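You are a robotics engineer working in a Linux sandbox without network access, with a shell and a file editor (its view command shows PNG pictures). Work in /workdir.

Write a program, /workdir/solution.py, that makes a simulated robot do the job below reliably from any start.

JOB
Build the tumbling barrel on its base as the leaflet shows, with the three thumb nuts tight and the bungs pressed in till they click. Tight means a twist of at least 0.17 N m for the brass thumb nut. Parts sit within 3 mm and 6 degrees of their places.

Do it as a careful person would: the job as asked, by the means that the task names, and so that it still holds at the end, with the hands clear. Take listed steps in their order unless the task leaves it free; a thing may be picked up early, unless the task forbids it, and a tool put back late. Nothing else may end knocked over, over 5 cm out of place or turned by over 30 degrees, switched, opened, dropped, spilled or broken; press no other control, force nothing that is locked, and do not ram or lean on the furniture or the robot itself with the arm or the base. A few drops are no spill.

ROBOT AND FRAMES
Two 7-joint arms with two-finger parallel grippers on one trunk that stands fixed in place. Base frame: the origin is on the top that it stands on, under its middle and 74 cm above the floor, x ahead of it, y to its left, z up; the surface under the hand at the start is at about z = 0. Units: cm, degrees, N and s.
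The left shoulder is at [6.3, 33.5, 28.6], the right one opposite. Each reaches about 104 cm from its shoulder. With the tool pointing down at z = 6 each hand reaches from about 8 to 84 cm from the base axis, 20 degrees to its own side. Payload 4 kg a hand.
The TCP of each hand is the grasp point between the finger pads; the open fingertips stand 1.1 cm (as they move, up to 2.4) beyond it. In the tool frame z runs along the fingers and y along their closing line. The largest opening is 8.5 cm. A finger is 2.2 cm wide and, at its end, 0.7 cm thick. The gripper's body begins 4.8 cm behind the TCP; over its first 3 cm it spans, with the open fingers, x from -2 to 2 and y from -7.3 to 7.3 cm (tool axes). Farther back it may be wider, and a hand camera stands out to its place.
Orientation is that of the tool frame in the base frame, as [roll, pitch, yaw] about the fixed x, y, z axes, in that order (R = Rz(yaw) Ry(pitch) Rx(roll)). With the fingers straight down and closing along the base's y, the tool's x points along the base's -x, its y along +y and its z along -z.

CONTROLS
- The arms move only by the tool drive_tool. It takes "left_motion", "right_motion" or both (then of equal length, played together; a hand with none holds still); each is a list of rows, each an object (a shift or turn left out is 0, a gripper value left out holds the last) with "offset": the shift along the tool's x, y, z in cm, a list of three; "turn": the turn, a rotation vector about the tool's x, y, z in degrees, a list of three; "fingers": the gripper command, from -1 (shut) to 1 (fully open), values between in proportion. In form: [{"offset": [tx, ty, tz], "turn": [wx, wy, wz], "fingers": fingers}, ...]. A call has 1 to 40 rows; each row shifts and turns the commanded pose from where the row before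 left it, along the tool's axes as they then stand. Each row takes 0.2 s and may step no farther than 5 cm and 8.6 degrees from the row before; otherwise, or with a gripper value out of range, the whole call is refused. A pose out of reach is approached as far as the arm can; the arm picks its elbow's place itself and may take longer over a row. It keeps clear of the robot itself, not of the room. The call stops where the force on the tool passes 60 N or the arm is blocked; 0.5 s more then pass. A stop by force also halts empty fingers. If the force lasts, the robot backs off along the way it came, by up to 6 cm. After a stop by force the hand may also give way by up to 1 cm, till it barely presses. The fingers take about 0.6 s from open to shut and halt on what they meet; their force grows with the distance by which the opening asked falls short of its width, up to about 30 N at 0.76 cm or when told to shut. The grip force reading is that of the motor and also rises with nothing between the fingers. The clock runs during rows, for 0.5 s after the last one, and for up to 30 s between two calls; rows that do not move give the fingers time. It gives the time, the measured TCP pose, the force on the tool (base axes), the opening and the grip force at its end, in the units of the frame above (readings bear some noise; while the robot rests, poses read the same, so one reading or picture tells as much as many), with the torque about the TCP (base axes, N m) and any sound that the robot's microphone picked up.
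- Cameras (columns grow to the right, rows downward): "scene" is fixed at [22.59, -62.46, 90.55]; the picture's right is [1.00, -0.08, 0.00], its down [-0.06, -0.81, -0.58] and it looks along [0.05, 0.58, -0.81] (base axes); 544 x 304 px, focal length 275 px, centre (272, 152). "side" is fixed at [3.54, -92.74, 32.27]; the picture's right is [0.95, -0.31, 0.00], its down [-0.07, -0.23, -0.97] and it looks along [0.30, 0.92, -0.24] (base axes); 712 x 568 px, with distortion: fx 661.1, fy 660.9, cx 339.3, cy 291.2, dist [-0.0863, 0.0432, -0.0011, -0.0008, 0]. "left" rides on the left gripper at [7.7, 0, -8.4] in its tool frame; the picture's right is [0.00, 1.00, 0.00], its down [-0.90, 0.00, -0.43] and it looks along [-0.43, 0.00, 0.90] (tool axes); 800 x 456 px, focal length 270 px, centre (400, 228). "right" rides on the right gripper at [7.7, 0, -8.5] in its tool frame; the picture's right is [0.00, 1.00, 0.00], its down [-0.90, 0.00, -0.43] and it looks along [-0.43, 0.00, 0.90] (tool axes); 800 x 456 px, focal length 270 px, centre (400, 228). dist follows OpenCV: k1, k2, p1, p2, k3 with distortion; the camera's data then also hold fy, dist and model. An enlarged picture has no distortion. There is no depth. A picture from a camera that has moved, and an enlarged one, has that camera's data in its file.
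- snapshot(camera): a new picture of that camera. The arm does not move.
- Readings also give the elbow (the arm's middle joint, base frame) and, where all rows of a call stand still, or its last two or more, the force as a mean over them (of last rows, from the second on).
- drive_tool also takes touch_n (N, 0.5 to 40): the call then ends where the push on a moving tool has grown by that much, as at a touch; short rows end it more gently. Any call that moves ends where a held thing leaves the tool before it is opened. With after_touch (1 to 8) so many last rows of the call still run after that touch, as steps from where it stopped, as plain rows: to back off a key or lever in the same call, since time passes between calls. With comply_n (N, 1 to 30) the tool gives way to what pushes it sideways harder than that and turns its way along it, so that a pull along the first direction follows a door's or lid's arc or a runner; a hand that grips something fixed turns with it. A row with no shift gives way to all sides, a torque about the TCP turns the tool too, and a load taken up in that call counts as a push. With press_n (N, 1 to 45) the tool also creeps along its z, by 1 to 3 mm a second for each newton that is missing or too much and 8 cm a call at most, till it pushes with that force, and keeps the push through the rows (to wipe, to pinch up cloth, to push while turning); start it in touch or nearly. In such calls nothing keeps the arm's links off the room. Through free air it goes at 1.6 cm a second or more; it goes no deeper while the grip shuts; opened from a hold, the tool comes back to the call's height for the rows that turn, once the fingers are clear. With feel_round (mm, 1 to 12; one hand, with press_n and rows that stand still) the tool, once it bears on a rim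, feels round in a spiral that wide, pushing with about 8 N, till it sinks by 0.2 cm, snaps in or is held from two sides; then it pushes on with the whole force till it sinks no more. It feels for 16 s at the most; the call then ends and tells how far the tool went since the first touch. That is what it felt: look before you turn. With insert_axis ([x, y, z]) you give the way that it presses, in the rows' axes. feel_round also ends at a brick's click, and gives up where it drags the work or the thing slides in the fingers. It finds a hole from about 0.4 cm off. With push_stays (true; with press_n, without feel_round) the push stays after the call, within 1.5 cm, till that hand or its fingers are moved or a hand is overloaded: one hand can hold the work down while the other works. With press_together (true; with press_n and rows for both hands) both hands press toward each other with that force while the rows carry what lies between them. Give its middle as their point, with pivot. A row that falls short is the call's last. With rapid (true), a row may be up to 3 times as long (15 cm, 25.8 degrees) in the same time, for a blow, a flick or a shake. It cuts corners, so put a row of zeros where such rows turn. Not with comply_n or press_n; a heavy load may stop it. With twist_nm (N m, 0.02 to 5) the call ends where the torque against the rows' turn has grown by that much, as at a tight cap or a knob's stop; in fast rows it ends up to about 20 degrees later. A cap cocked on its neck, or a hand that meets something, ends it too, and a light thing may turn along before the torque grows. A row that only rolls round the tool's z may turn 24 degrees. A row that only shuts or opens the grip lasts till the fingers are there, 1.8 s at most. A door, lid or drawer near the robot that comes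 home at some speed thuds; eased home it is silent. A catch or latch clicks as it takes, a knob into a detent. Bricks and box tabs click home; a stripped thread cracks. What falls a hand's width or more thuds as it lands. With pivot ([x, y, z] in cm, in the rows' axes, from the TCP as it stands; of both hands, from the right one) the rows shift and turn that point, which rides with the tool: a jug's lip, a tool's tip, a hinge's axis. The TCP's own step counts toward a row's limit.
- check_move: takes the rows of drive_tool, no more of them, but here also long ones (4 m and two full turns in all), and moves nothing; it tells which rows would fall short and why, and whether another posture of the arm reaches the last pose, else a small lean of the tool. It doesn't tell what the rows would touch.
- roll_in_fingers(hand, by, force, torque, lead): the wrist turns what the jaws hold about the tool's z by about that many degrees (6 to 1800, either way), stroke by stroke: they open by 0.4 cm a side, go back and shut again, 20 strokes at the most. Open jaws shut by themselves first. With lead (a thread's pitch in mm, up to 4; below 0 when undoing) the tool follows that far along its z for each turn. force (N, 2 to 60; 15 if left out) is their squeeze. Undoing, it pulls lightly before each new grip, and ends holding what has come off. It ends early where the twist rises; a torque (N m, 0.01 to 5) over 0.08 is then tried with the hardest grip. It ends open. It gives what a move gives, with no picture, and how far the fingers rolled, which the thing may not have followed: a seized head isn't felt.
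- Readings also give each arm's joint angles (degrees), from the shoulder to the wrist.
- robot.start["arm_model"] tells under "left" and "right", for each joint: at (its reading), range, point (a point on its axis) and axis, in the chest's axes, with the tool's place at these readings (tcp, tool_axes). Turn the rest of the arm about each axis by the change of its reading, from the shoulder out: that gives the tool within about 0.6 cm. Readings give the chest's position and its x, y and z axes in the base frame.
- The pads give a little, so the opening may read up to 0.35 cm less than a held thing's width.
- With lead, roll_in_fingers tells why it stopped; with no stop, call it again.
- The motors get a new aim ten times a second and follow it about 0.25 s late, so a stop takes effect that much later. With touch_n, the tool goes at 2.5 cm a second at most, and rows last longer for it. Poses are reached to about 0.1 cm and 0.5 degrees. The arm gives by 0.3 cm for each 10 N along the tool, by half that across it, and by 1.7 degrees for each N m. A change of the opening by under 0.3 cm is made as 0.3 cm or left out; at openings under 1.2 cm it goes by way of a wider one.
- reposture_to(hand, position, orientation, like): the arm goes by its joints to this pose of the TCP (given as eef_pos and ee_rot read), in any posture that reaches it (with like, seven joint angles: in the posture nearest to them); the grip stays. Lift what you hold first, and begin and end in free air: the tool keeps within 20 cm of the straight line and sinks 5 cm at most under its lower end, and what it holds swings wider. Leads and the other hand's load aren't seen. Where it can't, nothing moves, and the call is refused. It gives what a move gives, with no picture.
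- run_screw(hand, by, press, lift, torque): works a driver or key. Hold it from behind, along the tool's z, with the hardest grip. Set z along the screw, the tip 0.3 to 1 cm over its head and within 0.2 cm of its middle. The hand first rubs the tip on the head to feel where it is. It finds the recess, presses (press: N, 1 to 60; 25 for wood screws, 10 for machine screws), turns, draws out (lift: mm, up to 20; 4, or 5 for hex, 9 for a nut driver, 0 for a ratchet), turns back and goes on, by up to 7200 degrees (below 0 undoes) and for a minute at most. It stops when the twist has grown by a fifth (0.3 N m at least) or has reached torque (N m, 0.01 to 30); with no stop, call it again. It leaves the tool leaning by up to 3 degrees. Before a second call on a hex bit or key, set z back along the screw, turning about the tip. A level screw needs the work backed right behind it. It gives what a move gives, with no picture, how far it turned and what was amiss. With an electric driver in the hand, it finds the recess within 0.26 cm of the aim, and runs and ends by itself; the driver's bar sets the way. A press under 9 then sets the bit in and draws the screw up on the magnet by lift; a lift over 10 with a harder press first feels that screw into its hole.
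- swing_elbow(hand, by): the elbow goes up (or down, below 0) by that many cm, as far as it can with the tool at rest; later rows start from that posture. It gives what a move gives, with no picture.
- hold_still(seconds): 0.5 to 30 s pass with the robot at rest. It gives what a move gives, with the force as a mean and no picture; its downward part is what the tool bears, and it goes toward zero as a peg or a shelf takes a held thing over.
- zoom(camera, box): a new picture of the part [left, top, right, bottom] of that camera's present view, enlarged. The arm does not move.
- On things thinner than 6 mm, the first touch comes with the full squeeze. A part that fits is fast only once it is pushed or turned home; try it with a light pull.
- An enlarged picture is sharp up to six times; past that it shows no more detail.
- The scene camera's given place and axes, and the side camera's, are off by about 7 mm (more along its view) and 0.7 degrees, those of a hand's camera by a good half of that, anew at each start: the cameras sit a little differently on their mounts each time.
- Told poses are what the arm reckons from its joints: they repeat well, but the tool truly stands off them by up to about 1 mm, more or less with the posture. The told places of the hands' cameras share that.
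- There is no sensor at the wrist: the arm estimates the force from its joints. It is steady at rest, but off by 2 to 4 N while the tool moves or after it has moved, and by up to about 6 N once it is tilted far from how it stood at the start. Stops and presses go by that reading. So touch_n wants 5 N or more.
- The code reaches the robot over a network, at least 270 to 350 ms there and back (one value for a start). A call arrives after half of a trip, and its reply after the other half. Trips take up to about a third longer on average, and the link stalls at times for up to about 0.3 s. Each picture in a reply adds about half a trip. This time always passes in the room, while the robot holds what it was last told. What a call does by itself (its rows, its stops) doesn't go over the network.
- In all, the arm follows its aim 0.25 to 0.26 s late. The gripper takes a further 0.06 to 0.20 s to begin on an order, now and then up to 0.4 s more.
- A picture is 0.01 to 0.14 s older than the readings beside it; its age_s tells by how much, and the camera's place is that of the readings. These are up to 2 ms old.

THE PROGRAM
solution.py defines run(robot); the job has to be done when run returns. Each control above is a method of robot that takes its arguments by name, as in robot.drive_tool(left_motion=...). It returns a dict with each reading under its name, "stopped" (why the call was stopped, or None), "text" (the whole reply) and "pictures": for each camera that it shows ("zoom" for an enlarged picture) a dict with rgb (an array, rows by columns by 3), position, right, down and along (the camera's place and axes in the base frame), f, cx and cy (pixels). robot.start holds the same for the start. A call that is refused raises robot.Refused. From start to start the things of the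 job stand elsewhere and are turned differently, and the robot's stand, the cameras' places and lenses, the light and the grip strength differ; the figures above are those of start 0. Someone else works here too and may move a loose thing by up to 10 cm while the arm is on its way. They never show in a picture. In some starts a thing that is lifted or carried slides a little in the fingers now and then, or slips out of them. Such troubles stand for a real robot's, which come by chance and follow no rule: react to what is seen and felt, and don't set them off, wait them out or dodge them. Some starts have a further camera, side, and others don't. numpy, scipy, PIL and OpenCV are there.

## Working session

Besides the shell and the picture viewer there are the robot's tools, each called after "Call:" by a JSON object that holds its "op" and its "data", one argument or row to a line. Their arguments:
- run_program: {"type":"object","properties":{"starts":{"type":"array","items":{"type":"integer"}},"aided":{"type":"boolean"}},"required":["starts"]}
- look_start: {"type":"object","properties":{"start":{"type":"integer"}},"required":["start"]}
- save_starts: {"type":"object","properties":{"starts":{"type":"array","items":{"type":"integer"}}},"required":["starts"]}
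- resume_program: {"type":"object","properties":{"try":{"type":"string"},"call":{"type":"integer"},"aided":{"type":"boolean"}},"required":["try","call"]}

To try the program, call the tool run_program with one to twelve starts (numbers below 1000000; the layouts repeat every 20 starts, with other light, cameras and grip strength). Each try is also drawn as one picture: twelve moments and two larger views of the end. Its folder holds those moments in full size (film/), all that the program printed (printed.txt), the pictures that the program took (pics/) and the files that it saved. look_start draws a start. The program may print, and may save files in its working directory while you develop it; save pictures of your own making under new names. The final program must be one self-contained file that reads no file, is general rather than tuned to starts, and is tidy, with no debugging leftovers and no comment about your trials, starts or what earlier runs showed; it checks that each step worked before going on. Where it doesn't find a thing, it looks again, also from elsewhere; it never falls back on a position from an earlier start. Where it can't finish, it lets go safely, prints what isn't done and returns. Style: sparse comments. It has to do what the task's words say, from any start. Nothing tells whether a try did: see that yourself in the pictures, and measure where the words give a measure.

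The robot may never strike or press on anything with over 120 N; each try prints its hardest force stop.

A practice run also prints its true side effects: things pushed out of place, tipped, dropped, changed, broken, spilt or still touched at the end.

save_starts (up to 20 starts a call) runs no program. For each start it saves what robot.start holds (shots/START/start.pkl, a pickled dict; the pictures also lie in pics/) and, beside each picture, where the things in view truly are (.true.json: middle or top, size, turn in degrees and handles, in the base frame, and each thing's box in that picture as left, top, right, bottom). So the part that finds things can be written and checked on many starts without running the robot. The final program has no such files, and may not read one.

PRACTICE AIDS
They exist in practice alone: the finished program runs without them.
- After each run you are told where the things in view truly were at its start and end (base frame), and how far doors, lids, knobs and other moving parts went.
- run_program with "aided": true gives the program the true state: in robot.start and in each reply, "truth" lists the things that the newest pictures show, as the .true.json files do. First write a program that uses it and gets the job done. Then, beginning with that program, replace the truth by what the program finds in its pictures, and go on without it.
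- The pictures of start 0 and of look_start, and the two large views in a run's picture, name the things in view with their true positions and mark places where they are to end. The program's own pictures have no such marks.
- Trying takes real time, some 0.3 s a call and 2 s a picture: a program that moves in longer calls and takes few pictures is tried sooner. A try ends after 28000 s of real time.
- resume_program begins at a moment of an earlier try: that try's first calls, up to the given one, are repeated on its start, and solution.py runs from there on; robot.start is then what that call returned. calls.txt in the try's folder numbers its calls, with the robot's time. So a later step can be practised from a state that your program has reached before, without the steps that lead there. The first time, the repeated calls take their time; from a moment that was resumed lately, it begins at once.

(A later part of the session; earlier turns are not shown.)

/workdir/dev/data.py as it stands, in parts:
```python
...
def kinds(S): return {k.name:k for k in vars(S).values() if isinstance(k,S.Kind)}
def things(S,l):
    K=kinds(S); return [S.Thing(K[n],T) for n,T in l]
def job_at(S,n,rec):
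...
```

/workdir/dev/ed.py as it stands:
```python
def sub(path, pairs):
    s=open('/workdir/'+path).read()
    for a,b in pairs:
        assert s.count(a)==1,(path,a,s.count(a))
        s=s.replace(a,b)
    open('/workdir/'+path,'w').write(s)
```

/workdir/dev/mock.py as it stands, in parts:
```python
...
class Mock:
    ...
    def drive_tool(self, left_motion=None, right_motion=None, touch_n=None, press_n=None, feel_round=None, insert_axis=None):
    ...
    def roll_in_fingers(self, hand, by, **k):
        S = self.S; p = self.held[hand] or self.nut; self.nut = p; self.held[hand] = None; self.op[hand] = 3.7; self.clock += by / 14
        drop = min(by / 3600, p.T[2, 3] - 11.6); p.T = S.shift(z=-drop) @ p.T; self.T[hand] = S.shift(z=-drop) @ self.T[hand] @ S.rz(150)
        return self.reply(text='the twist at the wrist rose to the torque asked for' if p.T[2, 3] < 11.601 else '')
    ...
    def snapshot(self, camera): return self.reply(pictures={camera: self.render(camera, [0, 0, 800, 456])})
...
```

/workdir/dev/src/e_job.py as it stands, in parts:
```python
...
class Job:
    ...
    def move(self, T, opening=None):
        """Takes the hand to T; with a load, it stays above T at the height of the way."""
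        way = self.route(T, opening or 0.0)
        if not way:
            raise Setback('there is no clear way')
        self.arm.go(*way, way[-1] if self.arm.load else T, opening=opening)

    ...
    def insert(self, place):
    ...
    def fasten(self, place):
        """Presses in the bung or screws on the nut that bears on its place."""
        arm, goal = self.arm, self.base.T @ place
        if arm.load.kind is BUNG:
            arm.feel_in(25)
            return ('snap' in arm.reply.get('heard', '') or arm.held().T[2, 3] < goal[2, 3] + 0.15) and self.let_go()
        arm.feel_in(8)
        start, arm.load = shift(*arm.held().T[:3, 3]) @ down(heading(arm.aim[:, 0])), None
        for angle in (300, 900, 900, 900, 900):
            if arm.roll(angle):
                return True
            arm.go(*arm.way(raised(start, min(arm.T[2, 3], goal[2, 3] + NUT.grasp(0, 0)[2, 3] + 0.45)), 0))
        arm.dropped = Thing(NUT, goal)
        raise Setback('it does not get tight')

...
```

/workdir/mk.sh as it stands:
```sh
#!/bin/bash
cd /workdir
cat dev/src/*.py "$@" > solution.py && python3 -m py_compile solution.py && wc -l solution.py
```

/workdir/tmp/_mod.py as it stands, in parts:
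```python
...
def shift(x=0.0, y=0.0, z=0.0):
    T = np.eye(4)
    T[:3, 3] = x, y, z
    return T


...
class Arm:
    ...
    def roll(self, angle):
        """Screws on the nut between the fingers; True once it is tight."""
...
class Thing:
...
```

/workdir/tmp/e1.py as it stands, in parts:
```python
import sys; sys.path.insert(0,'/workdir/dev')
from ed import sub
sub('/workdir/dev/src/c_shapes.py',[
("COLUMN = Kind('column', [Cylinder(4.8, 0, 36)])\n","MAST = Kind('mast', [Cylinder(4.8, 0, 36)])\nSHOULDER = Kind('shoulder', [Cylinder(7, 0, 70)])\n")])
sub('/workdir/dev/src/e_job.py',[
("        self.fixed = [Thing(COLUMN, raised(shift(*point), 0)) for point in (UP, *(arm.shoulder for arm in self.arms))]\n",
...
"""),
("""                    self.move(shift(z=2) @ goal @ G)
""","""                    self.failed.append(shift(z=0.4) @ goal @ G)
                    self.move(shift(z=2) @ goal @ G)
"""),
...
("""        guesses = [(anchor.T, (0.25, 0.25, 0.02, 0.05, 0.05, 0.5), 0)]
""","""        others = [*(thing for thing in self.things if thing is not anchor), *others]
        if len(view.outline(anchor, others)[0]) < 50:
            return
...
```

```bash
cd /workdir; sed -i "s#'/workdir/dev/src#'dev/src#" tmp/e1.py; python3 tmp/e1.py; cat > tmp/e2.py <<'E'
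import sys; sys.path.insert(0,'/workdir/dev')
from ed import sub
sub('dev/src/e_job.py',[
("""                    self.move(shift(z=2) @ goal @ G)
""","""                    self.move(shift(z=2) @ goal @ G)
                    self.failed.pop()
"""),
("""        others = [*(thing for thing in self.things if thing is not anchor), *others]
""","""        others, self.base.doubted = [*(thing for thing in self.things if thing is not anchor), *others], False
"""),
])
sub('dev/data.py',[("K=kinds(S); return [S.Thing(K[n],T) for n,T in l]","K=kinds(S); K['column']=K['mast']; return [S.Thing(K[n],T) for n,T in l]")])
E
python3 tmp/e2.py; cat dev/x7.py; cat dev/mock.py | head -150
```

```text
def run(robot):
    _wrap(robot)
    arm = Arm(robot, 'right')
    P = shift(36.49, -1.40, 15.7) @ down(120)
    def show(tag):
        print(tag, (arm.T[:3, 3] - P[:3, 3]).round(2), rotation(inverse(P) @ arm.T).round(1), 'aim', (arm.aim[:3, 3] - P[:3, 3]).round(2), arm.reply['right_ft_force'], arm.reply.get('heard') or '', [l[:200] for l in arm.reply['text'].split('\n') if 'since' in l] or '')
    for dx, dy in ((0, 0), (0, 0.15), (0, 0.3), (0, 0.45), (-0.2, 0), (0.2, 0), (0, -0.2)):
        Q = shift(dx, dy) @ P
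        arm.drive([Q]); show('at %s %s' % (dx, dy))
        arm.drive([shift(z=-0.9) @ Q], step=0.2, touch_n=6); show('   touch')
        arm.drive([Q])
    for dx, dy in ((0, 0.35), (0, 0)):
        Q = shift(dx, dy, -0.2) @ P
        arm.drive([Q]); show('at %s %s' % (dx, dy))
        arm.drive([arm.aim] * 8, press_n=8, feel_round=4); show('   feel')
        arm.aim = arm.T
        arm.drive([shift(z=0.5) @ arm.aim])
"""Offline stand-in for the robot: exact kinematics, flat-shaded pictures, crude contact. For logic checks only."""
import sys, os, pickle, glob, json, time, types, numpy as np, cv2
sys.path.insert(0, '/workdir/dev')
from data import LAY, trueB
from scipy.spatial.transform import Rotation
def load(*extra):
    src = ''.join(open(f).read() for f in sorted(glob.glob('/workdir/dev/src/*.py')) + list(extra))
    path = '/workdir/tmp/_mock%d.py' % os.getpid(); open(path, 'w').write(src)
    m = types.ModuleType('m'); exec(compile(src, path, 'exec'), m.__dict__); return m
COL = dict(axle=(170, 170, 175), vane=(45, 70, 140), stave=(190, 140, 90), tube=(160, 160, 165), plate=(80, 125, 85), nut=(170, 130, 25), bung=(235, 105, 35),
           base=(25, 25, 25), rack=(105, 115, 125), leaflet=(215, 205, 190), fittings=(110, 120, 130), column=(200, 200, 200), finger=(35, 35, 35))
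class Mock:
    class Refused(Exception): pass
    def __init__(self, S, n, loose):
        self.S, self.start = S, pickle.load(open(f'/workdir/shots/{n % 20}/start.pkl', 'rb'))
        self.A = {h: S.Arm(self, h) for h in ('left', 'right')}
        self.T = {h: a.T for h, a in self.A.items()}; self.op = dict(left=8.52, right=8.52); self.held = dict(left=None, right=None)
        self.q = {h: a.q for h, a in self.A.items()}
        B = S.shift(*trueB(n)); self.base = S.Thing(S.BASE, B); K = B @ S.shift(0, 18)
        self.fixed = [self.base, S.Thing(S.RACK, K), S.Thing(S.LEAFLET, pickle.load(open('/workdir/dev/leaflet.pkl', 'rb'))[n % 20]), S.Thing(S.FITTINGS, B)]
        self.parts = [S.Thing(k, K @ T) for k, T in S.STOCK] + [S.Thing(k, B @ S.shift(x, y, .4 * (8 < x < 13.7 and -39 < y < -11.5)) @ S.rz(17 * x)) for k, x, y in loose]
        self.clock, self.rolled, self.hook, self.rng = 0, 0, None, np.random.default_rng(n)
        self.err = {h: S.shift(*self.rng.normal(0, .2, 3)) @ S.turn(self.rng.normal(0, .3, 3)) for h in self.A}
        self.worst = []
        self.start = dict(self.start, pictures={h: dict(self.start['pictures'][h], rgb=self.rng.normal(99, 1, (456, 800, 3))) for h in self.A})
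    def reply(self, **more):
        r = dict(clock=self.clock, stopped=None, text='')
        for h, T in self.T.items():
            q = self.A[h].joints(T); self.q[h] = self.q[h] if q is None else q
            r.update({h + '_eef_pos': T[:3, 3].tolist(), h + '_ee_rot': Rotation.from_matrix(T[:3, :3]).as_euler('xyz', degrees=True).tolist(), h + '_joint angles': self.q[h].tolist(),
                      h + '_opening': self.op[h], h + '_ft_force': [0, 0, 0]})
        r['truth'] = [dict(name=p.kind.name, centre=p.at().round(2).tolist(), tilt=round(self.S.lean(p.T))) for p in self.parts]
        r.update(more); return r
    def floor(self, p):
        S = self.S; l = S.apply(S.inverse(self.base.T), p.T[:3, 3])
        for k, places in S.STEPS:
            for P in places:
                if k is p.kind and S.norm(P[:2, 3] - l[:2]) < .5: return P[2, 3] + (.55 if k is S.NUT else .3 if k is S.BUNG and not getattr(p, 'snapped', 0) else 0)
        return 0
    def drive_tool(self, left_motion=None, right_motion=None, touch_n=None, press_n=None, feel_round=None, insert_axis=None):
        S = self.S; h = 'left' if left_motion else 'right'; rows = left_motion or right_motion
        assert 1 <= len(rows) <= 40
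        for row in rows:
            assert S.norm(row['offset']) <= 5 and S.norm(row['turn']) <= 8.6
            self.clock += .2
            T = self.T[h] @ S.shift(*row['offset']) @ S.turn(row['turn'])
            if self.A[h].joints(T) is None or self.A[h].joints(T)[3] > 147: return self.reply(text='out of reach')
            p = self.held[h]
            if p:
                P = T @ S.inverse(self.T[h]) @ p.T; low = S.apply(P, p.kind.corners)[:, 2].min() - self.floor(S.Thing(p.kind, P))
                if press_n and p.kind is not S.BUNG: return self.reply()
                if press_n: p.snapped = 1; p.T = S.raised(p.T, 10.9); return self.reply(heard='snap')
                if low < -.04 and P[2, 3] < p.T[2, 3] - 1e-6:
                    up = S.shift(z=-low); self.T[h], p.T = up @ T, up @ P
                    return self.reply(stopped='touch', text='as far along as the tool got')
                p.T = P
                if self.hook and self.hook(self, h, p):
                    self.T[h] = T; self.held[h] = None; self.op[h] = 0; return self.reply(stopped='the held thing left the tool', text='the held thing left the tool', heard='thud')
            self.T[h] = T
            pts = S.apply(T, S.hand_points(self.op[h]))
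            for t in self.fixed + self.parts:
                if t is not p and t.kind is not S.NUT and t.distance(pts) < -.05: self.worst.append((round(self.clock), t.kind.name, round(t.distance(pts), 2)))
            if 'fingers' in row:
                want = (row['fingers'] + 1) * 4.26; self.held[h] = None
                if want < self.op[h]:
                    for t in self.parts:
                        line = S.apply(T, [[x, y, z] for x in (-.8, -.4, 0, .4, .8) for z in S.tip(max(self.op[h] - 1.1, 0)) - np.array([.05, .25, .6, 1.2, 1.9]) for y in np.arange(-self.op[h] / 2, self.op[h] / 2, .02)])
                        loc = S.apply(S.inverse(t.T), line); inside = np.any([s.beyond(loc).max(1) < 0 for s in t.kind.solids], 0)
                        if inside.any():
                            y = S.apply(S.inverse(T), line[inside])[:, 1]
                            if np.ptp(y) > want: want = np.ptp(y); self.held[h] = t; t.T = S.shift(*(-(y.max() + y.min()) / 2 * T[:3, 1])) @ t.T; break
                elif p and self.floor(p) == 0: self.settle(p)
                self.op[h] = float(round(want, 2))
        return self.reply()
    def settle(self, p):
        S = self.S
        if S.lean(p.T) < (3 if p.kind.height > 5 else 60): p.T = S.shift(*p.T[:2, 3]) @ S.rz(S.heading(p.T[:, 0]))
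        p.T = S.shift(z=-p.corners()[:, 2].min()) @ p.T
    def reposture_to(self, hand, **k): return self.reply()
    def roll_in_fingers(self, hand, by, **k):
        S = self.S; p = self.held[hand] or self.nut; self.nut = p; self.held[hand] = None; self.op[hand] = 3.7; self.clock += by / 14
        drop = min(by / 3600, p.T[2, 3] - 11.6); p.T = S.shift(z=-drop) @ p.T; self.T[hand] = S.shift(z=-drop) @ self.T[hand] @ S.rz(150)
        return self.reply(text='the twist at the wrist rose to the torque asked for' if p.T[2, 3] < 11.601 else '')
    def hold_still(self, seconds): return self.reply()
    def snapshot(self, camera): return self.reply(pictures={camera: self.render(camera, [0, 0, 800, 456])})
    def zoom(self, camera, box): return self.reply(pictures={'zoom': self.render(camera, box)})
    def render(self, h, box):
        S = self.S; told = self.T[h] @ S.MOUNT; C = told @ self.err[h]; k = 800 / (box[2] - box[0]); f = S.FOCAL * k; c = (S.CENTRE - box[:2]) * k
        u, v = np.meshgrid((np.arange(800) + .5 - c[0]) / f, (np.arange(456) + .5 - c[1]) / f); u, v = u.astype(np.float32), v.astype(np.float32)
        im = np.zeros((456, 800, 3), np.float32); inv = np.zeros((456, 800), np.float32); W = S.inverse(C)
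        def face(P, col):
            P = S.apply(W, P); n = np.cross(P[1] - P[0], P[2] - P[0]); d = n @ P[0]
            if d >= 0: return
            Q = []
            for a, b in zip(P, np.roll(P, -1, 0)):
                if a[2] > 1: Q.append(a)
                if (a[2] > 1) != (b[2] > 1): Q.append(a + (b - a) * (1 - a[2]) / (b[2] - a[2]))
            if len(Q) < 3: return
            Q = np.array(Q); px = c - .5 + f * Q[:, :2] / Q[:, 2:]
            x0, y0 = np.clip(px.min(0), 0, [800, 456]).astype(int); x1, y1 = np.clip(px.max(0) + 2, 0, [800, 456]).astype(int)
            if x1 <= x0 or y1 <= y0: return
            X, Y = np.arange(x0, x1, dtype=np.float32)[None], np.arange(y0, y1, dtype=np.float32)[:, None]; m = np.ones((y1 - y0, x1 - x0), bool)
            for a, b in zip(px, np.roll(px, -1, 0)): m &= (b[0] - a[0]) * (Y - a[1]) - (b[1] - a[1]) * (X - a[0]) <= 0
            z = (n[0] * u[y0:y1, x0:x1] + n[1] * v[y0:y1, x0:x1] + n[2]) / d; m &= z > inv[y0:y1, x0:x1]
            inv[y0:y1, x0:x1][m] = z[m]; nw = C[:3, :3] @ n / S.norm(n)
            im[y0:y1, x0:x1][m] = np.array(col) * (.68 + .3 * nw[2] + .17 * nw[0] + .1 * nw[1])
        face(np.array([[-10, -150, 0], [80, -150, 0], [80, 100, 0], [-10, 100, 0.]]), (200, 150, 100))
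        for t in self.fixed + self.parts + S.fingers(self.T[h], self.op[h]):
            for i, s in enumerate(t.kind.solids):
                col = (230, 230, 230) if t.kind is S.BASE and (i == 0 or s.high > 5) else COL[t.kind.name]
                lo, hi = np.split(S.apply(t.T, s.corners), 2)
                if S.norm(lo[0] - lo[1]) < 1e-9: continue
                face(hi, col); face(lo[::-1], col)
                for j in range(len(lo)): face(np.array([lo[j - 1], lo[j], hi[j], hi[j - 1]]), col)
            if t.kind is S.LEAFLET:
                for h0 in (9.8, 18.8): face(S.apply(t.T, [(h0 + d) * S.unit(60) + .01 * S.unit(150) + [0, 0, z] for d, z in ((0, -21), (0, 21), (.15, 21), (.15, -21))]), (60, 60, 60))
            holes = {'plate': [(r, 1.6, d * S.unit(a)) for a in S.THIRDS for r, d in ((.45, 8.5), (1.05, 3.6))], 'nut': [(.4, 1.5, 0)]}.get(t.kind.name, [])
            for r, z, at in holes: face(S.apply(t.T, [at + r * S.unit(a) + [0, 0, z + .005] for a in range(0, 360, 15)]), (30, 30, 30))
        im = cv2.GaussianBlur(im, (0, 0), .7) + self.rng.normal(0, 1.5, im.shape).astype(np.float32)
        return dict(rgb=np.clip(im, 0, 255).astype(np.uint8), position=told[:3, 3].tolist(), right=told[:3, 0].tolist(), down=told[:3, 1].tolist(), along=told[:3, 2].tolist(), f=f, cx=c[0], cy=c[1])
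LOOSE = pickle.load(open('/workdir/dev/loose.pkl', 'rb'))
for n, more in {2: ' b20,-42', 9: ' p-14,-26', 14: ' n6,-28', 16: ' n-12.3,-41.1', 18: ' n12,-28 p-14,-26'}.items(): LOOSE[n] += more
def make(S, n):
    return Mock(S, n, [({'n': S.NUT, 'b': S.BUNG, 'p': S.PLATE}[w[0]], *map(float, w[1:].split(','))) for w in LOOSE.get(n % 20, LOOSE[0]).split()])
def workdir(name):
    d = '/workdir/runs/mock_%s' % name; os.makedirs(d, exist_ok=True); os.chdir(d)
    for f in glob.glob('*'): os.remove(f)
def dropper(which):
    """Lets the first part of each kind named fall when it is 9 cm from where it was taken; it lands flat nearby."""
    first, done = {}, set()
    def hook(r, h, p):
        S = r.S; first.setdefault(id(p), p.at())
        if p.kind.name not in which or p.kind.name in done or S.norm((p.at() - first[id(p)])[:2]) < 9: return False
        done.add(p.kind.name); c = p.at(); rng = r.rng
        for k in range(500):
            tilt = {'nut': rng.choice([90, 180]), 'bung': rng.choice([111, 60]), 'plate': 0}.get(p.kind.name, rng.choice([90, -90]))
            T = S.shift(*(c[:2] + rng.normal(0, 3 + k / 30, 2))) @ S.rz(rng.uniform(0, 360)) @ S.rx(tilt) @ S.shift(z=-p.kind.height / 2)
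            p.T = S.shift(z=-S.apply(T, p.kind.corners)[:, 2].min()) @ T
            pts = S.apply(p.T, p.kind.edges[:, :3])
            if all(t.distance(pts) > .5 for t in r.fixed + r.parts if t is not p): break
        S._log('DROPPED', p.kind.name, p.at(), p.T[:3, 2]); return True
    return hook
if __name__ == '__main__':
    n = int(sys.argv[1]); workdir(n); S = load('/workdir/dev/dbg.py'); r = make(S, n); t = time.time(); r.hook = dropper(sys.argv[2:])
    S.run(r); print(n, 'clock %.0f real %.0f' % (r.clock, time.time() - t), r.worst[:10])
```

```bash
cd /workdir; sed -i 's/column=(200, 200, 200)/mast=(200, 200, 200)/' dev/mock.py; L=$(grep -n 'mount nut' runs/027_start64/log.txt | head -1 | cut -d: -f1); sed -n "$((L+8)),$((L+48))p" runs/027_start64/log.txt | cut -c1-330; grep -n roll runs/027_start64/calls.txt | head; ls runs/027_start64
```

```text
    fit [341] take nut 0.76 [ 52.55 -58.07  -0.11] yaw 160.6 lean 1.5 moved [-0.   -0.03 -0.  ] 
  #342 683 r drive 9 {'touch_n': 10} [ 52.44 -58.     2.75] [-179.6   -1.3  -34.1] F [ 0.9  1.4 -1.1] op 4.04 q [-20  48  13  91 -15  42   7]  
    fit [343] take nut 0.71 [ 52.59 -58.04  -0.11] yaw 160.5 lean 1.5 moved [0.04 0.03 0.  ] 
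  #344 685 r drive 1  [ 52.46 -58.01   2.8 ] [-179.6   -1.3  -34.1] F [ 0.8  1.3 -0.9] op 2.48 q [-20  48  13  91 -15  42   7]  
  #345 686 r drive 4  [ 52.53 -58.05   5.32] [-179.6   -1.3  -34.1] F [ 0.5 -0.3 -2.5] op 2.48 q [-20  45  14  90 -15  45   6]  
> insert [ 0.   8.5 11.6] yaw 90.0 lean 0.0 cpu 59
  #346 693 r drive 24  [ 31.51 -16.53  19.21] [180.    0.2 119.8] F [ 2.   0.1 -1.1] op 2.48 q [ 11  10 -25 120   6  51  81]  
    best [347] watch nut 0.72 [0.72 0.73 0.74] [ 31.48 -16.52  16.33] yaw -45.2 lean 0.3 moved [ 0.   -0.01  0.  ] 
    best [347] watch plate 0.73 [0.73 0.73] [ 31.38 -24.97  10.01] yaw 119.7 lean 0.3 moved [-0.07  0.02  0.  ] ERR [-0.12 -0.06  0.01] tilt 0
    fit [347] watch rod 0.56 [ 31.42 -16.57  -0.  ] yaw -45.3 lean 0.0 moved [ 0.  -0.1 -0. ] 
  watch off [0.06 0.06 4.73] rot [-0.32 -0.1   0.05]
  #348 696 r drive 8 {'touch_n': 10} [ 31.5  -16.6   15.89] [-179.9    0.2  119.8] F [ 1.7  1.5 -1.1] op 2.48 q [ 12  14 -24 124   8  44  78]  
    best [349] watch nut 0.74 [0.74 0.75 0.76] [ 31.49 -16.6   13.  ] yaw -45.3 lean 0.3 moved [ 0. -0.  0.] 
    best [349] watch plate 0.77 [0.77 0.77] [ 31.39 -24.95  10.01] yaw 119.7 lean 0.0 moved [0.01 0.02 0.  ] ERR [-0.11 -0.05  0.01] tilt 0
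    fit [349] watch rod 0.00 [ 31.43 -16.45   0.  ] yaw -45.3 lean 0.0 moved [0. 0. 0.] 
  watch off [ 0.05 -0.05  1.4 ] rot [-0.26 -0.11  0.02]
  #350 699 r drive 6 {'touch_n': 6} [ 31.43 -16.6   15.02] [-179.8   -0.4  119.7] F [2.  1.2 0. ] op 2.48 q [ 12  15 -24 125   8  42  78] ['stopped in row 5 (right hand): the force on the tool changed by as much as was asked; the commanded pose now l'] stopped in row 5 (right hand): the force on the tool changed by as much as wa
> fasten [ 0.   8.5 11.6] yaw -45.0 lean 0.0 cpu 60
  #351 706 r drive 8 {'press_n': 8, 'feel_round': 3} [ 31.44 -16.61  14.98] [-179.8   -0.7  120. ] F [1.8 0.9 0.1] op 2.48 q [ 11  15 -24 125   8  42  79] ['the right tool went since the first touch: [0.01, -0.01, -0.04]', 'stopped in row 8 (right hand): it sank and bears again, or is held from two sides; the commanded pose is n
  #352 719 r roll_ 0 {'by': 300, 'force': 15, 'torque': 0.25, 'lead': 1.0} [ 31.44 -16.57  14.9 ] [ 179.5   -0.2 -179.9] F [ 1.3  0.7 -1.4] op 3.8 q [  86   24   70  127  -31   49 -176] ['fingers rolled: 300.0', 'strokes: 2'] 
  #353 728 r drive 40  [ 31.39 -16.6   14.85] [-179.9   -0.1  119.8] F [ 0.3  0.9 -1.3] op 3.8 q [ 36  13   4 126  -2  41  89]  
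  #354 794 r roll_ 0 {'by': 900, 'force': 15, 'torque': 0.25, 'lead': 1.0} [ 31.41 -16.55  14.82] [179.5   0.5 -60.3] F [ 1.2  0.1 -0.8] op 3.8 q [ 61  15  35 126 -13  43 -78] ['fingers rolled: 900.0', 'strokes: 6'] 
  #355 799 r drive 25  [ 31.46 -16.62  14.81] [179.8   0.1 119.7] F [ 1.1  1.  -0.8] op 3.8 q [ 30  13  -3 126   1  41  86]  
  #356 865 r roll_ 0 {'by': 900, 'force': 15, 'torque': 0.25, 'lead': 1.0} [ 31.47 -16.62  14.72] [179.6  -0.2 -59.8] F [ 0.7  2.  -0.9] op 3.8 q [ 61  15  34 126 -12  42 -78] ['fingers rolled: 900.0', 'strokes: 6'] 
  #357 870 r drive 25  [ 31.44 -16.62  14.72] [179.8   0.  119.9] F [ 1.8  1.8 -1. ] op 3.8 q [ 29  13  -4 126   2  40  86]  
  #358 886 r roll_ 0 {'by': 900, 'force': 15, 'torque': 0.25, 'lead': 1.0} [ 31.46 -16.57  14.7 ] [179.9   0.1  16.5] F [ 0.8  0.9 -1.2] op 3.72 q [ 44  14  14 126  -5  41 -10] ['fingers rolled: 72.0', 'strokes: 3', 'stopped: the twist at the wrist rose to the torque asked for'] the twist at the wrist rose to the torque asked fo
> check nut [ 0.   8.5 11.6] yaw -45.0 lean 0.0 cpu 60
  #359 888 r drive 3  [ 31.39 -16.59  16.72] [-180.     0.    16.6] F [ 0.5  0.4 -1.9] op 3.76 q [ 45  11  14 124  -4  45 -12]  
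  #360 888 r drive 1  [ 31.42 -16.58  17.78] [-180.     0.    16.6] F [ 1.   1.  -1.3] op 3.76 q [ 45  10  14 123  -3  47 -12]  
    best [361] check plate 0.72 [0.72 0.73] [ 31.45 -24.98  10.01] yaw 119.6 lean 0.0 moved [ 0.06 -0.03  0.  ] ERR [ 0.05 -0.08  0.01] tilt 0
    fit [361] check nut 0.77 [ 31.49 -16.59  11.6 ] yaw -45.4 lean 0.0 moved [-0.03 -0.1   0.  ] 
  #362 890 r drive 2  [ 31.47 -16.53  19.73] [-180.     0.    16.6] F [ 1.1  1.5 -2. ] op 3.76 q [ 45   8  14 121  -2  52 -13]  
  #363 891 r drive 1  [ 31.38 -16.62  22.  ] [-180.     0.    16.6] F [ 2.1  1.5 -1.4] op 3.76 q [ 45   5  14 119  -2  56 -14]  
===== mount nut [-7.36 -4.25 11.6 ] yaw -150.0 lean 0.0 cpu 61
> examine nut [ 44.09 -59.71   0.  ] yaw 0.0 lean 0.0 cpu 61
  #364 896 r drive 16  [ 43.95 -59.74   9.65] [-179.8    0.1   29.9] F [ 0.7  1.7 -1.8] op 8.48 q [-23  36  18 100 -15  46  78]  
  #366 901 r drive 18  [ 44.01 -59.65   9.66] [-179.8   -0.1  -90.3] F [ 0.4  0.9 -1. ] op 8.48 q [ -4  43  50 102 -40  55 -20]  
    best [365, 367] examine nut 0.73 [0.41 0.73 0.72 0.41 0.41] [ 43.98 -58.94   0.3 ] yaw -0.0 lean 0.0 moved [-0.11  0.77  0.3 ] 
  -> examine True cpu 62
> restage nut [ 43.98 -58.94   0.3 ] yaw 145.4 lean 0.0 [ 24.06 -29.18  11.6 ] yaw -150.4 lean 0.0 cpu 62
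> take nut [ 43.98 -58.94   0.3 ] yaw 145.4 lean 0.0 right [-0.    0.    3.45] yaw -135.0 lean 180.0   cpu 66
352:352 718.9 s roll_in_fingers
354:354 793.5 s roll_in_fingers
356:356 864.7 s roll_in_fingers
358:358 886.0 s roll_in_fingers
404:404 1019.6 s roll_in_fingers
406:406 1086.6 s roll_in_fingers
408:408 1155.2 s roll_in_fingers
410:410 1175.6 s roll_in_fingers
436:436 1243.2 s roll_in_fingers
438:438 1316.0 s roll_in_fingers
calls.txt
film
film.png
fits.pkl
log.txt
pics
printed.txt
solution.py
views.pkl
```

```bash
cd /workdir; cat > dev/x8.py <<'E'

def run(robot):
    arm = Arm(robot, 'right') if 'right' in robot.start.get('pictures', {}) else None
    def drive(rows, **k):
        return robot.drive_tool(right_motion=rows, **k)
    def show(tag, r):
        print(tag, 'yaw %.2f' % r['right_ee_rot'][2], 'pos', np.round(r['right_eef_pos'], 2), 'tq', r['right_torque'], 'F', r['right_ft_force'], r['right_opening'], r['right_grip_force'], r.get('stopped') or '')
    show('open', drive([{}, {}, {}]))
    show('shut', drive([{'fingers': -1}, {}, {}]))
    for i in range(10):
        show('undo', drive([{'turn': [0, 0, -1.0]}, {}, {}]))
    for i in range(4):
        show('undo', drive([{'turn': [0, 0, -4.0]}, {}, {}]))
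    for i in range(20):
        show('do', drive([{'turn': [0, 0, 2.0]}, {}, {}]))
    drive([{'fingers': 0}, {}, {}])
E
./mk.sh dev/x8.py
```

```text
1488 solution.py
```

Call:
{"op": "resume_program", "data": {
  "try": "027_start64",
  "call": 358
}}

```text
start 64: the program ran to its end; ended at 939 s after 37 calls; force stops 0; side effects: none; picture: runs/028_start64/film.png
truly, at the start (base frame, cm): wooden stave middle [21.5, -7.0, 5.6], turned -90.0 degrees; wooden stave middle [25.5, -7.0, 5.6], turned -90.0 degrees; wooden stave middle [29.5, -7.0, 5.6], turned -90.0 degrees; wooden stave middle [33.5, -7.0, 5.6], turned -90.0 degrees; wooden stave middle [37.5, -7.0, 5.6], turned -90.0 degrees; wooden stave middle [41.5, -7.0, 5.6], turned -90.0 degrees; blue vane middle [21.5, 2.5, 5.5], turned -90.0 degrees; blue vane middle [26.0, 2.5, 5.5], turned -90.0 degrees; blue vane middle [30.5, 2.5, 5.5], turned -90.0 degrees; six-sided axle middle [39.0, 2.5, 7.6], turned -90.0 degrees; spacer tube middle [24.5, 9.4, 5.6], turned -90.0 degrees; spacer tube middle [31.5, 9.4, 5.6], turned -90.0 degrees; spacer tube middle [38.5, 9.4, 5.6], turned -90.0 degrees; green end plate middle [16.9, -52.2, 1.9], turned 20.0 degrees; brass thumb nut middle [32.9, -58.7, 0.8], turned 126.0 degrees; orange bung middle [60.2, -65.8, 1.2], turned 62.0 degrees
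truly, at the end (base frame, cm): wooden stave middle [34.2, -29.8, 5.8], turned -150.0 degrees; wooden stave middle [28.6, -29.8, 5.8], turned 150.0 degrees; wooden stave middle [25.9, -25.0, 5.8], turned 90.0 degrees; wooden stave middle [28.7, -20.1, 5.8], turned 30.0 degrees; wooden stave middle [34.3, -20.1, 5.8], turned -30.0 degrees; wooden stave middle [37.1, -24.9, 5.8], turned -90.0 degrees; blue vane middle [31.5, -28.2, 5.7], turned 90.0 degrees; blue vane middle [28.7, -23.4, 5.7], turned -30.0 degrees; blue vane middle [34.3, -23.4, 5.7], turned 30.0 degrees; six-sided axle middle [31.5, -25.0, 7.8], turned -120.0 degrees; spacer tube middle [38.9, -29.2, 5.8], turned 180.0 degrees; spacer tube middle [24.1, -29.2, 5.8], turned -120.0 degrees; spacer tube middle [31.5, -16.4, 5.8], turned -45.0 degrees; green end plate middle [31.4, -24.9, 11.9], turned 150.0 degrees; brass thumb nut middle [32.9, -58.7, 0.8], turned 126.0 degrees; orange bung middle [60.2, -65.8, 1.2], turned 62.0 degrees
[ 31.45 -16.55  14.7 ] tq [-0.18, 0.06, -0.09] F [0.7, 0.9, -0.8] 2.41 31.8 
undo yaw 25.10 pos [ 31.45 -16.55  14.7 ] tq [-0.25, 0.01, -0.18] F [0.4, 1.1, -0.9] 2.41 31.6 
undo yaw 26.20 pos [ 31.45 -16.55  14.7 ] tq [-0.27, -0.07, -0.09] F [0.1, 0.8, -0.9] 2.41 31.8 
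undo yaw 30.20 pos [ 31.45 -16.55  14.7 ] tq [-0.21, 0.05, -0.09] F [1.0, 0.2, -1.2] 2.41 32.5 
undo yaw 34.20 pos [ 31.44 -16.54  14.7 ] tq [-0.16, 0.18, -0.07] F [1.5, 0.1, -1.4] 2.41 32.0 
undo yaw 38.40 pos [ 31.44 -16.54  14.7 ] tq [-0.33, 0.07, -0.1] F [0.3, 1.3, -1.6] 2.41 32.3 
undo yaw 42.20 pos [ 31.44 -16.54  14.7 ] tq [-0.34, 0.1, -0.07] F [1.1, 1.3, -2.2] 2.41 31.4 
do yaw 40.60 pos [ 31.44 -16.54  14.7 ] tq [-0.36, 0.12, 0.04] F [1.6, 1.4, -1.9] 2.41 31.2 
do yaw 38.60 pos [ 31.44 -16.54  14.7 ] tq [-0.32, 0.09, 0.04] F [1.3, 1.4, -1.8] 2.41 31.8 
do yaw 36.40 pos [ 31.44 -16.54  14.7 ] tq [-0.22, 0.1, 0.0] F [1.5, 0.8, -1.5] 2.41 32.2 
do yaw 34.40 pos [ 31.44 -16.54  14.7 ] tq [-0.28, 0.13, -0.03] F [1.8, 0.9, -1.4] 2.41 32.0 
do yaw 32.40 pos [ 31.44 -16.54  14.7 ] tq [-0.3, 0.1, 0.04] F [1.4, 0.9, -1.7] 2.41 31.5 
do yaw 30.60 pos [ 31.45 -16.55  14.7 ] tq [-0.29, 0.19, 0.04] F [1.7, 0.9, -1.8] 2.41 32.2 
do yaw 28.70 pos [ 31.45 -16.55  14.7 ] tq [-0.22, 0.25, 0.06] F [1.9, 0.7, -1.5] 2.41 32.2 
do yaw 26.70 pos [ 31.45 -16.55  14.7 ] tq [-0.29, 0.22, 0.1] F [1.9, 0.9, -1.5] 2.41 31.7 
do yaw 24.80 pos [ 31.45 -16.55  14.7 ] tq [-0.27, 0.22, 0.16] F [1.9, 0.9, -1.6] 2.41 32.1 
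do yaw 22.80 pos [ 31.45 -16.55  14.7 ] tq [-0.37, 0.21, 0.22] F [1.9, 1.3, -1.6] 2.41 31.6 
do yaw 20.70 pos [ 31.46 -16.55  14.7 ] tq [-0.32, 0.13, 0.15] F [1.5, 1.3, -1.8] 2.41 32.3 
do yaw 18.90 pos [ 31.46 -16.55  14.69] tq [-0.4, 0.11, 0.23] F [1.7, 1.2, -1.3] 2.41 31.6 
do yaw 16.90 pos [ 31.47 -16.55  14.69] tq [-0.35, 0.1, 0.23] F [1.4, 0.8, -0.7] 2.44 31.8 
do yaw 15.00 pos [ 31.47 -16.55  14.69] tq [-0.28, 0.07, 0.25] F [1.2, 0.7, -1.3] 2.44 31.5 
do yaw 13.00 pos [ 31.47 -16.55  14.69] tq [-0.26, 0.14, 0.19] F [1.5, 1.0, -1.4] 2.44 31.7 
do yaw 10.80 pos [ 31.47 -16.55  14.69] tq [-0.28, 0.12, 0.23] F [1.4, 1.1, -1.3] 2.44 32.4 
do yaw 9.00 pos [ 31.48 -16.55  14.69] tq [-0.41, 0.09, 0.3] F [1.4, 1.0, -1.0] 2.44 32.3 
do yaw 7.10 pos [ 31.48 -16.55  14.69] tq [-0.35, 0.12, 0.2] F [1.6, 1.2, -0.7] 2.44 31.6 
do yaw 4.80 pos [ 31.48 -16.55  14.69] tq [-0.32, 0.21, 0.21] F [1.6, 1.1, -0.8] 2.44 31.4 
do yaw 2.90 pos [ 31.48 -16.55  14.69] tq [-0.35, 0.17, 0.25] F [1.1, 1.0, -0.5] 2.48 31.7
```

```bash
cd /workdir; head -14 runs/028_start64/printed.txt
```

```text
open yaw 16.50 pos [ 31.45 -16.55  14.69] tq [-0.17, -0.03, -0.03] F [0.9, 0.8, -1.1] 3.72 0.1 
shut yaw 16.50 pos [ 31.45 -16.55  14.7 ] tq [-0.17, -0.03, -0.06] F [0.9, 0.9, -1.2] 2.41 31.8 
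undo yaw 16.90 pos [ 31.45 -16.55  14.7 ] tq [-0.16, -0.06, -0.28] F [0.5, 1.0, -1.0] 2.41 31.9 
undo yaw 18.20 pos [ 31.45 -16.55  14.7 ] tq [-0.28, -0.03, -0.11] F [0.9, 0.9, -0.7] 2.41 32.2 
undo yaw 19.10 pos [ 31.45 -16.55  14.7 ] tq [-0.26, -0.03, -0.1] F [0.8, 0.8, -1.0] 2.41 31.7 
undo yaw 20.00 pos [ 31.45 -16.55  14.7 ] tq [-0.26, 0.03, -0.19] F [0.9, 1.3, -1.3] 2.41 31.3 
undo yaw 21.10 pos [ 31.45 -16.55  14.7 ] tq [-0.19, 0.02, -0.13] F [0.7, 1.0, -1.2] 2.41 31.7 
undo yaw 22.10 pos [ 31.45 -16.55  14.7 ] tq [-0.2, 0.05, -0.18] F [0.5, 1.2, -1.1] 2.41 32.4 
undo yaw 23.10 pos [ 31.45 -16.55  14.7 ] tq [-0.17, 0.07, -0.13] F [0.7, 0.9, -1.1] 2.41 32.1 
undo yaw 24.00 pos [ 31.45 -16.55  14.7 ] tq [-0.18, 0.06, -0.09] F [0.7, 0.9, -0.8] 2.41 31.8 
undo yaw 25.10 pos [ 31.45 -16.55  14.7 ] tq [-0.25, 0.01, -0.18] F [0.4, 1.1, -0.9] 2.41 31.6 
undo yaw 26.20 pos [ 31.45 -16.55  14.7 ] tq [-0.27, -0.07, -0.09] F [0.1, 0.8, -0.9] 2.41 31.8 
undo yaw 30.20 pos [ 31.45 -16.55  14.7 ] tq [-0.21, 0.05, -0.09] F [1.0, 0.2, -1.2] 2.41 32.5 
undo yaw 34.20 pos [ 31.44 -16.54  14.7 ] tq [-0.16, 0.18, -0.07] F [1.5, 0.1, -1.4] 2.41 32.0 
```

```bash
cd /workdir; cat > dev/x8.py <<'E'

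def run(robot):
    def drive(rows, **k):
        return robot.drive_tool(right_motion=rows, **k)
    def show(tag, r):
        print(tag, 'yaw %.2f' % r['right_ee_rot'][2], np.round(r['right_eef_pos'], 2), 'tq', r['right_torque'][2], r['right_opening'], r['right_grip_force'], r.get('stopped') or '', r.get('heard') or '', r.get('fingers rolled', ''))
    show('open', drive([{}, {}, {}]))
    for s in (1, 1, 1, 1, -1, -1, -1, -1):
        show('air %d' % s, drive([{'turn': [0, 0, 2.0 * s]}, {}, {}]))
    robot.snapshot(camera='right')
    show('shut', drive([{'fingers': -1}, {}, {}]))
    for i in range(10):
        show('do', drive([{'turn': [0, 0, 1.0]}, {}, {}]))
    drive([{'fingers': -0.1}, {}, {}])
    drive([{'turn': [0, 0, -5.0]}] * 2)
    robot.snapshot(camera='right')
    for tq in (0.25, 0.3, 0.4):
        r = robot.roll_in_fingers(hand='right', by=90, force=15, torque=tq, lead=1.0)
        show('roll %s' % tq, r)
        robot.snapshot(camera='right')
E
./mk.sh dev/x8.py
```

```text
1492 solution.py
```

Call:
{"op": "resume_program", "data": {
  "try": "027_start64",
  "call": 358
}}

```text
start 64: the program ran to its end; ended at 958 s after 30 calls; force stops 0; side effects: none; picture: runs/029_start64/film.png
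truly, at the start (base frame, cm): wooden stave middle [21.5, -7.0, 5.6], turned -90.0 degrees; wooden stave middle [25.5, -7.0, 5.6], turned -90.0 degrees; wooden stave middle [29.5, -7.0, 5.6], turned -90.0 degrees; wooden stave middle [33.5, -7.0, 5.6], turned -90.0 degrees; wooden stave middle [37.5, -7.0, 5.6], turned -90.0 degrees; wooden stave middle [41.5, -7.0, 5.6], turned -90.0 degrees; blue vane middle [21.5, 2.5, 5.5], turned -90.0 degrees; blue vane middle [26.0, 2.5, 5.5], turned -90.0 degrees; blue vane middle [30.5, 2.5, 5.5], turned -90.0 degrees; six-sided axle middle [39.0, 2.5, 7.6], turned -90.0 degrees; spacer tube middle [24.5, 9.4, 5.6], turned -90.0 degrees; spacer tube middle [31.5, 9.4, 5.6], turned -90.0 degrees; spacer tube middle [38.5, 9.4, 5.6], turned -90.0 degrees; green end plate middle [16.9, -52.2, 1.9], turned 20.0 degrees; brass thumb nut middle [32.9, -58.7, 0.8], turned 126.0 degrees; orange bung middle [60.2, -65.8, 1.2], turned 62.0 degrees
truly, at the end (base frame, cm): wooden stave middle [34.2, -29.8, 5.8], turned -150.0 degrees; wooden stave middle [28.6, -29.8, 5.8], turned 150.0 degrees; wooden stave middle [25.9, -25.0, 5.8], turned 90.0 degrees; wooden stave middle [28.7, -20.1, 5.8], turned 30.0 degrees; blue vane middle [31.5, -28.2, 5.7], turned 90.0 degrees; blue vane middle [28.7, -23.4, 5.7], turned -30.0 degrees; six-sided axle middle [31.5, -25.0, 7.8], turned -120.0 degrees; spacer tube middle [38.9, -29.2, 5.8], turned 180.0 degrees; spacer tube middle [24.1, -29.2, 5.8], turned -120.0 degrees; spacer tube middle [31.5, -16.4, 5.8], turned -45.0 degrees; green end plate middle [31.4, -24.9, 11.9], turned 150.0 degrees; brass thumb nut middle [32.9, -58.7, 0.8], turned 126.0 degrees; orange bung middle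 [60.2, -65.8, 1.2], turned 62.0 degrees; brass thumb nut middle [44.1, -58.9, 1.2], turned 38.0 degrees; orange bung middle [31.6, -69.0, 1.2], turned 68.0 degrees; brass thumb nut middle [31.5, -16.5, 12.4], turned 84.0 degrees
open yaw 16.50 [ 31.45 -16.55  14.69] tq -0.03 3.72 0.1   
air 1 yaw 14.30 [ 31.46 -16.55  14.69] tq -0.04 3.72 0.1   
air 1 yaw 12.30 [ 31.46 -16.55  14.69] tq -0.07 3.72 0.0   
air 1 yaw 10.40 [ 31.46 -16.56  14.69] tq -0.05 3.76 0.1   
air 1 yaw 8.50 [ 31.47 -16.56  14.68] tq -0.01 3.76 0.0   
air -1 yaw 10.40 [ 31.46 -16.55  14.68] tq -0.07 3.76 0.1   
air -1 yaw 12.30 [ 31.46 -16.54  14.68] tq -0.06 3.76 0.1   
air -1 yaw 14.50 [ 31.46 -16.53  14.68] tq -0.08 3.76 0.1   
air -1 yaw 16.40 [ 31.45 -16.52  14.67] tq -0.09 3.76 0.1   
shut yaw 16.40 [ 31.46 -16.55  14.68] tq -0.14 2.41 32.1   
do yaw 15.70 [ 31.46 -16.55  14.68] tq 0.14 2.41 32.2   
do yaw 14.70 [ 31.46 -16.55  14.68] tq 0.16 2.41 31.6   
do yaw 13.90 [ 31.46 -16.55  14.68] tq 0.14 2.44 31.8   
do yaw 12.70 [ 31.47 -16.55  14.68] tq 0.1 2.44 32.0   
do yaw 11.80 [ 31.47 -16.55  14.68] tq 0.06 2.44 31.6   
do yaw 10.90 [ 31.47 -16.55  14.68] tq 0.07 2.44 31.5   
do yaw 10.00 [ 31.47 -16.55  14.68] tq 0.2 2.44 31.8   
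do yaw 8.90 [ 31.47 -16.55  14.68] tq 0.15 2.44 31.9   
do yaw 7.80 [ 31.47 -16.55  14.68] tq 0.2 2.44 31.6   
do yaw 7.10 [ 31.47 -16.55  14.68] tq 0.11 2.44 31.9   
roll 0.25 yaw 10.00 [ 31.46 -16.55  14.66] tq -0.09 3.76 0.0 the twist at the wrist rose to the torque asked for  2.0
roll 0.3 yaw 6.40 [ 31.42 -16.55  14.65] tq 0.1 3.64 0.0 the twist at the wrist rose to the torque asked for  2.0
roll 0.4 yaw -24.60 [ 31.4  -16.56  14.62] tq -0.01 3.76 0.1 the twist at the wrist rose to the torque asked for  58.0
```

```bash
cd /workdir; cat runs/029_start64/printed.txt; ls runs/029_start64/pics
```

```text
open yaw 16.50 [ 31.45 -16.55  14.69] tq -0.03 3.72 0.1   
air 1 yaw 14.30 [ 31.46 -16.55  14.69] tq -0.04 3.72 0.1   
air 1 yaw 12.30 [ 31.46 -16.55  14.69] tq -0.07 3.72 0.0   
air 1 yaw 10.40 [ 31.46 -16.56  14.69] tq -0.05 3.76 0.1   
air 1 yaw 8.50 [ 31.47 -16.56  14.68] tq -0.01 3.76 0.0   
air -1 yaw 10.40 [ 31.46 -16.55  14.68] tq -0.07 3.76 0.1   
air -1 yaw 12.30 [ 31.46 -16.54  14.68] tq -0.06 3.76 0.1   
air -1 yaw 14.50 [ 31.46 -16.53  14.68] tq -0.08 3.76 0.1   
air -1 yaw 16.40 [ 31.45 -16.52  14.67] tq -0.09 3.76 0.1   
shut yaw 16.40 [ 31.46 -16.55  14.68] tq -0.14 2.41 32.1   
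do yaw 15.70 [ 31.46 -16.55  14.68] tq 0.14 2.41 32.2   
do yaw 14.70 [ 31.46 -16.55  14.68] tq 0.16 2.41 31.6   
do yaw 13.90 [ 31.46 -16.55  14.68] tq 0.14 2.44 31.8   
do yaw 12.70 [ 31.47 -16.55  14.68] tq 0.1 2.44 32.0   
do yaw 11.80 [ 31.47 -16.55  14.68] tq 0.06 2.44 31.6   
do yaw 10.90 [ 31.47 -16.55  14.68] tq 0.07 2.44 31.5   
do yaw 10.00 [ 31.47 -16.55  14.68] tq 0.2 2.44 31.8   
do yaw 8.90 [ 31.47 -16.55  14.68] tq 0.15 2.44 31.9   
do yaw 7.80 [ 31.47 -16.55  14.68] tq 0.2 2.44 31.6   
do yaw 7.10 [ 31.47 -16.55  14.68] tq 0.11 2.44 31.9   
roll 0.25 yaw 10.00 [ 31.46 -16.55  14.66] tq -0.09 3.76 0.0 the twist at the wrist rose to the torque asked for  2.0
roll 0.3 yaw 6.40 [ 31.42 -16.55  14.65] tq 0.1 3.64 0.0 the twist at the wrist rose to the torque asked for  2.0
roll 0.4 yaw -24.60 [ 31.4  -16.56  14.62] tq -0.01 3.76 0.1 the twist at the wrist rose to the torque asked for  58.0
418_right.json
418_right.png
433_right.json
433_right.png
435_right.json
435_right.png
437_right.json
437_right.png
439_right.json
439_right.png
```

```bash
cd /workdir; cat > tmp/e3.py <<'E'
import sys; sys.path.insert(0,'/workdir/dev')
from ed import sub
sub('dev/src/e_job.py',[
("""            if arm.roll(angle):
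""","""            if arm.roll(angle) and arm.roll(60):
"""),
])
E
python3 tmp/e3.py; ./mk.sh dev/dbg.py; (OMP_NUM_THREADS=1 timeout 550 python3 dev/mock.py 3 > tmp/m3.txt 2>&1 & OMP_NUM_THREADS=1 timeout 550 python3 dev/mock.py 0 tube > tmp/m0.txt 2>&1; wait); tail -5 tmp/m3.txt tmp/m0.txt
```

```text
1559 solution.pytail: option used in invalid context -- 5
```

```bash
cd /workdir; cat tmp/m3.txt tmp/m0.txt
```

```text
[ WARN:0@0.562] global loadsave.cpp:1617 imencodeWithMetadata Unsupported depth image for selected encoder is fallbacked to CV_8U.
The barrel is built.
3 clock 980 real 94 []
[ WARN:0@0.682] global loadsave.cpp:1617 imencodeWithMetadata Unsupported depth image for selected encoder is fallbacked to CV_8U.
tube: it slipped out of the fingers
Stopped: no tube is to be found. Not mounted: tube, plate, nut, nut, nut, bung, bung, bung.
0 clock 1001 real 159 []
```

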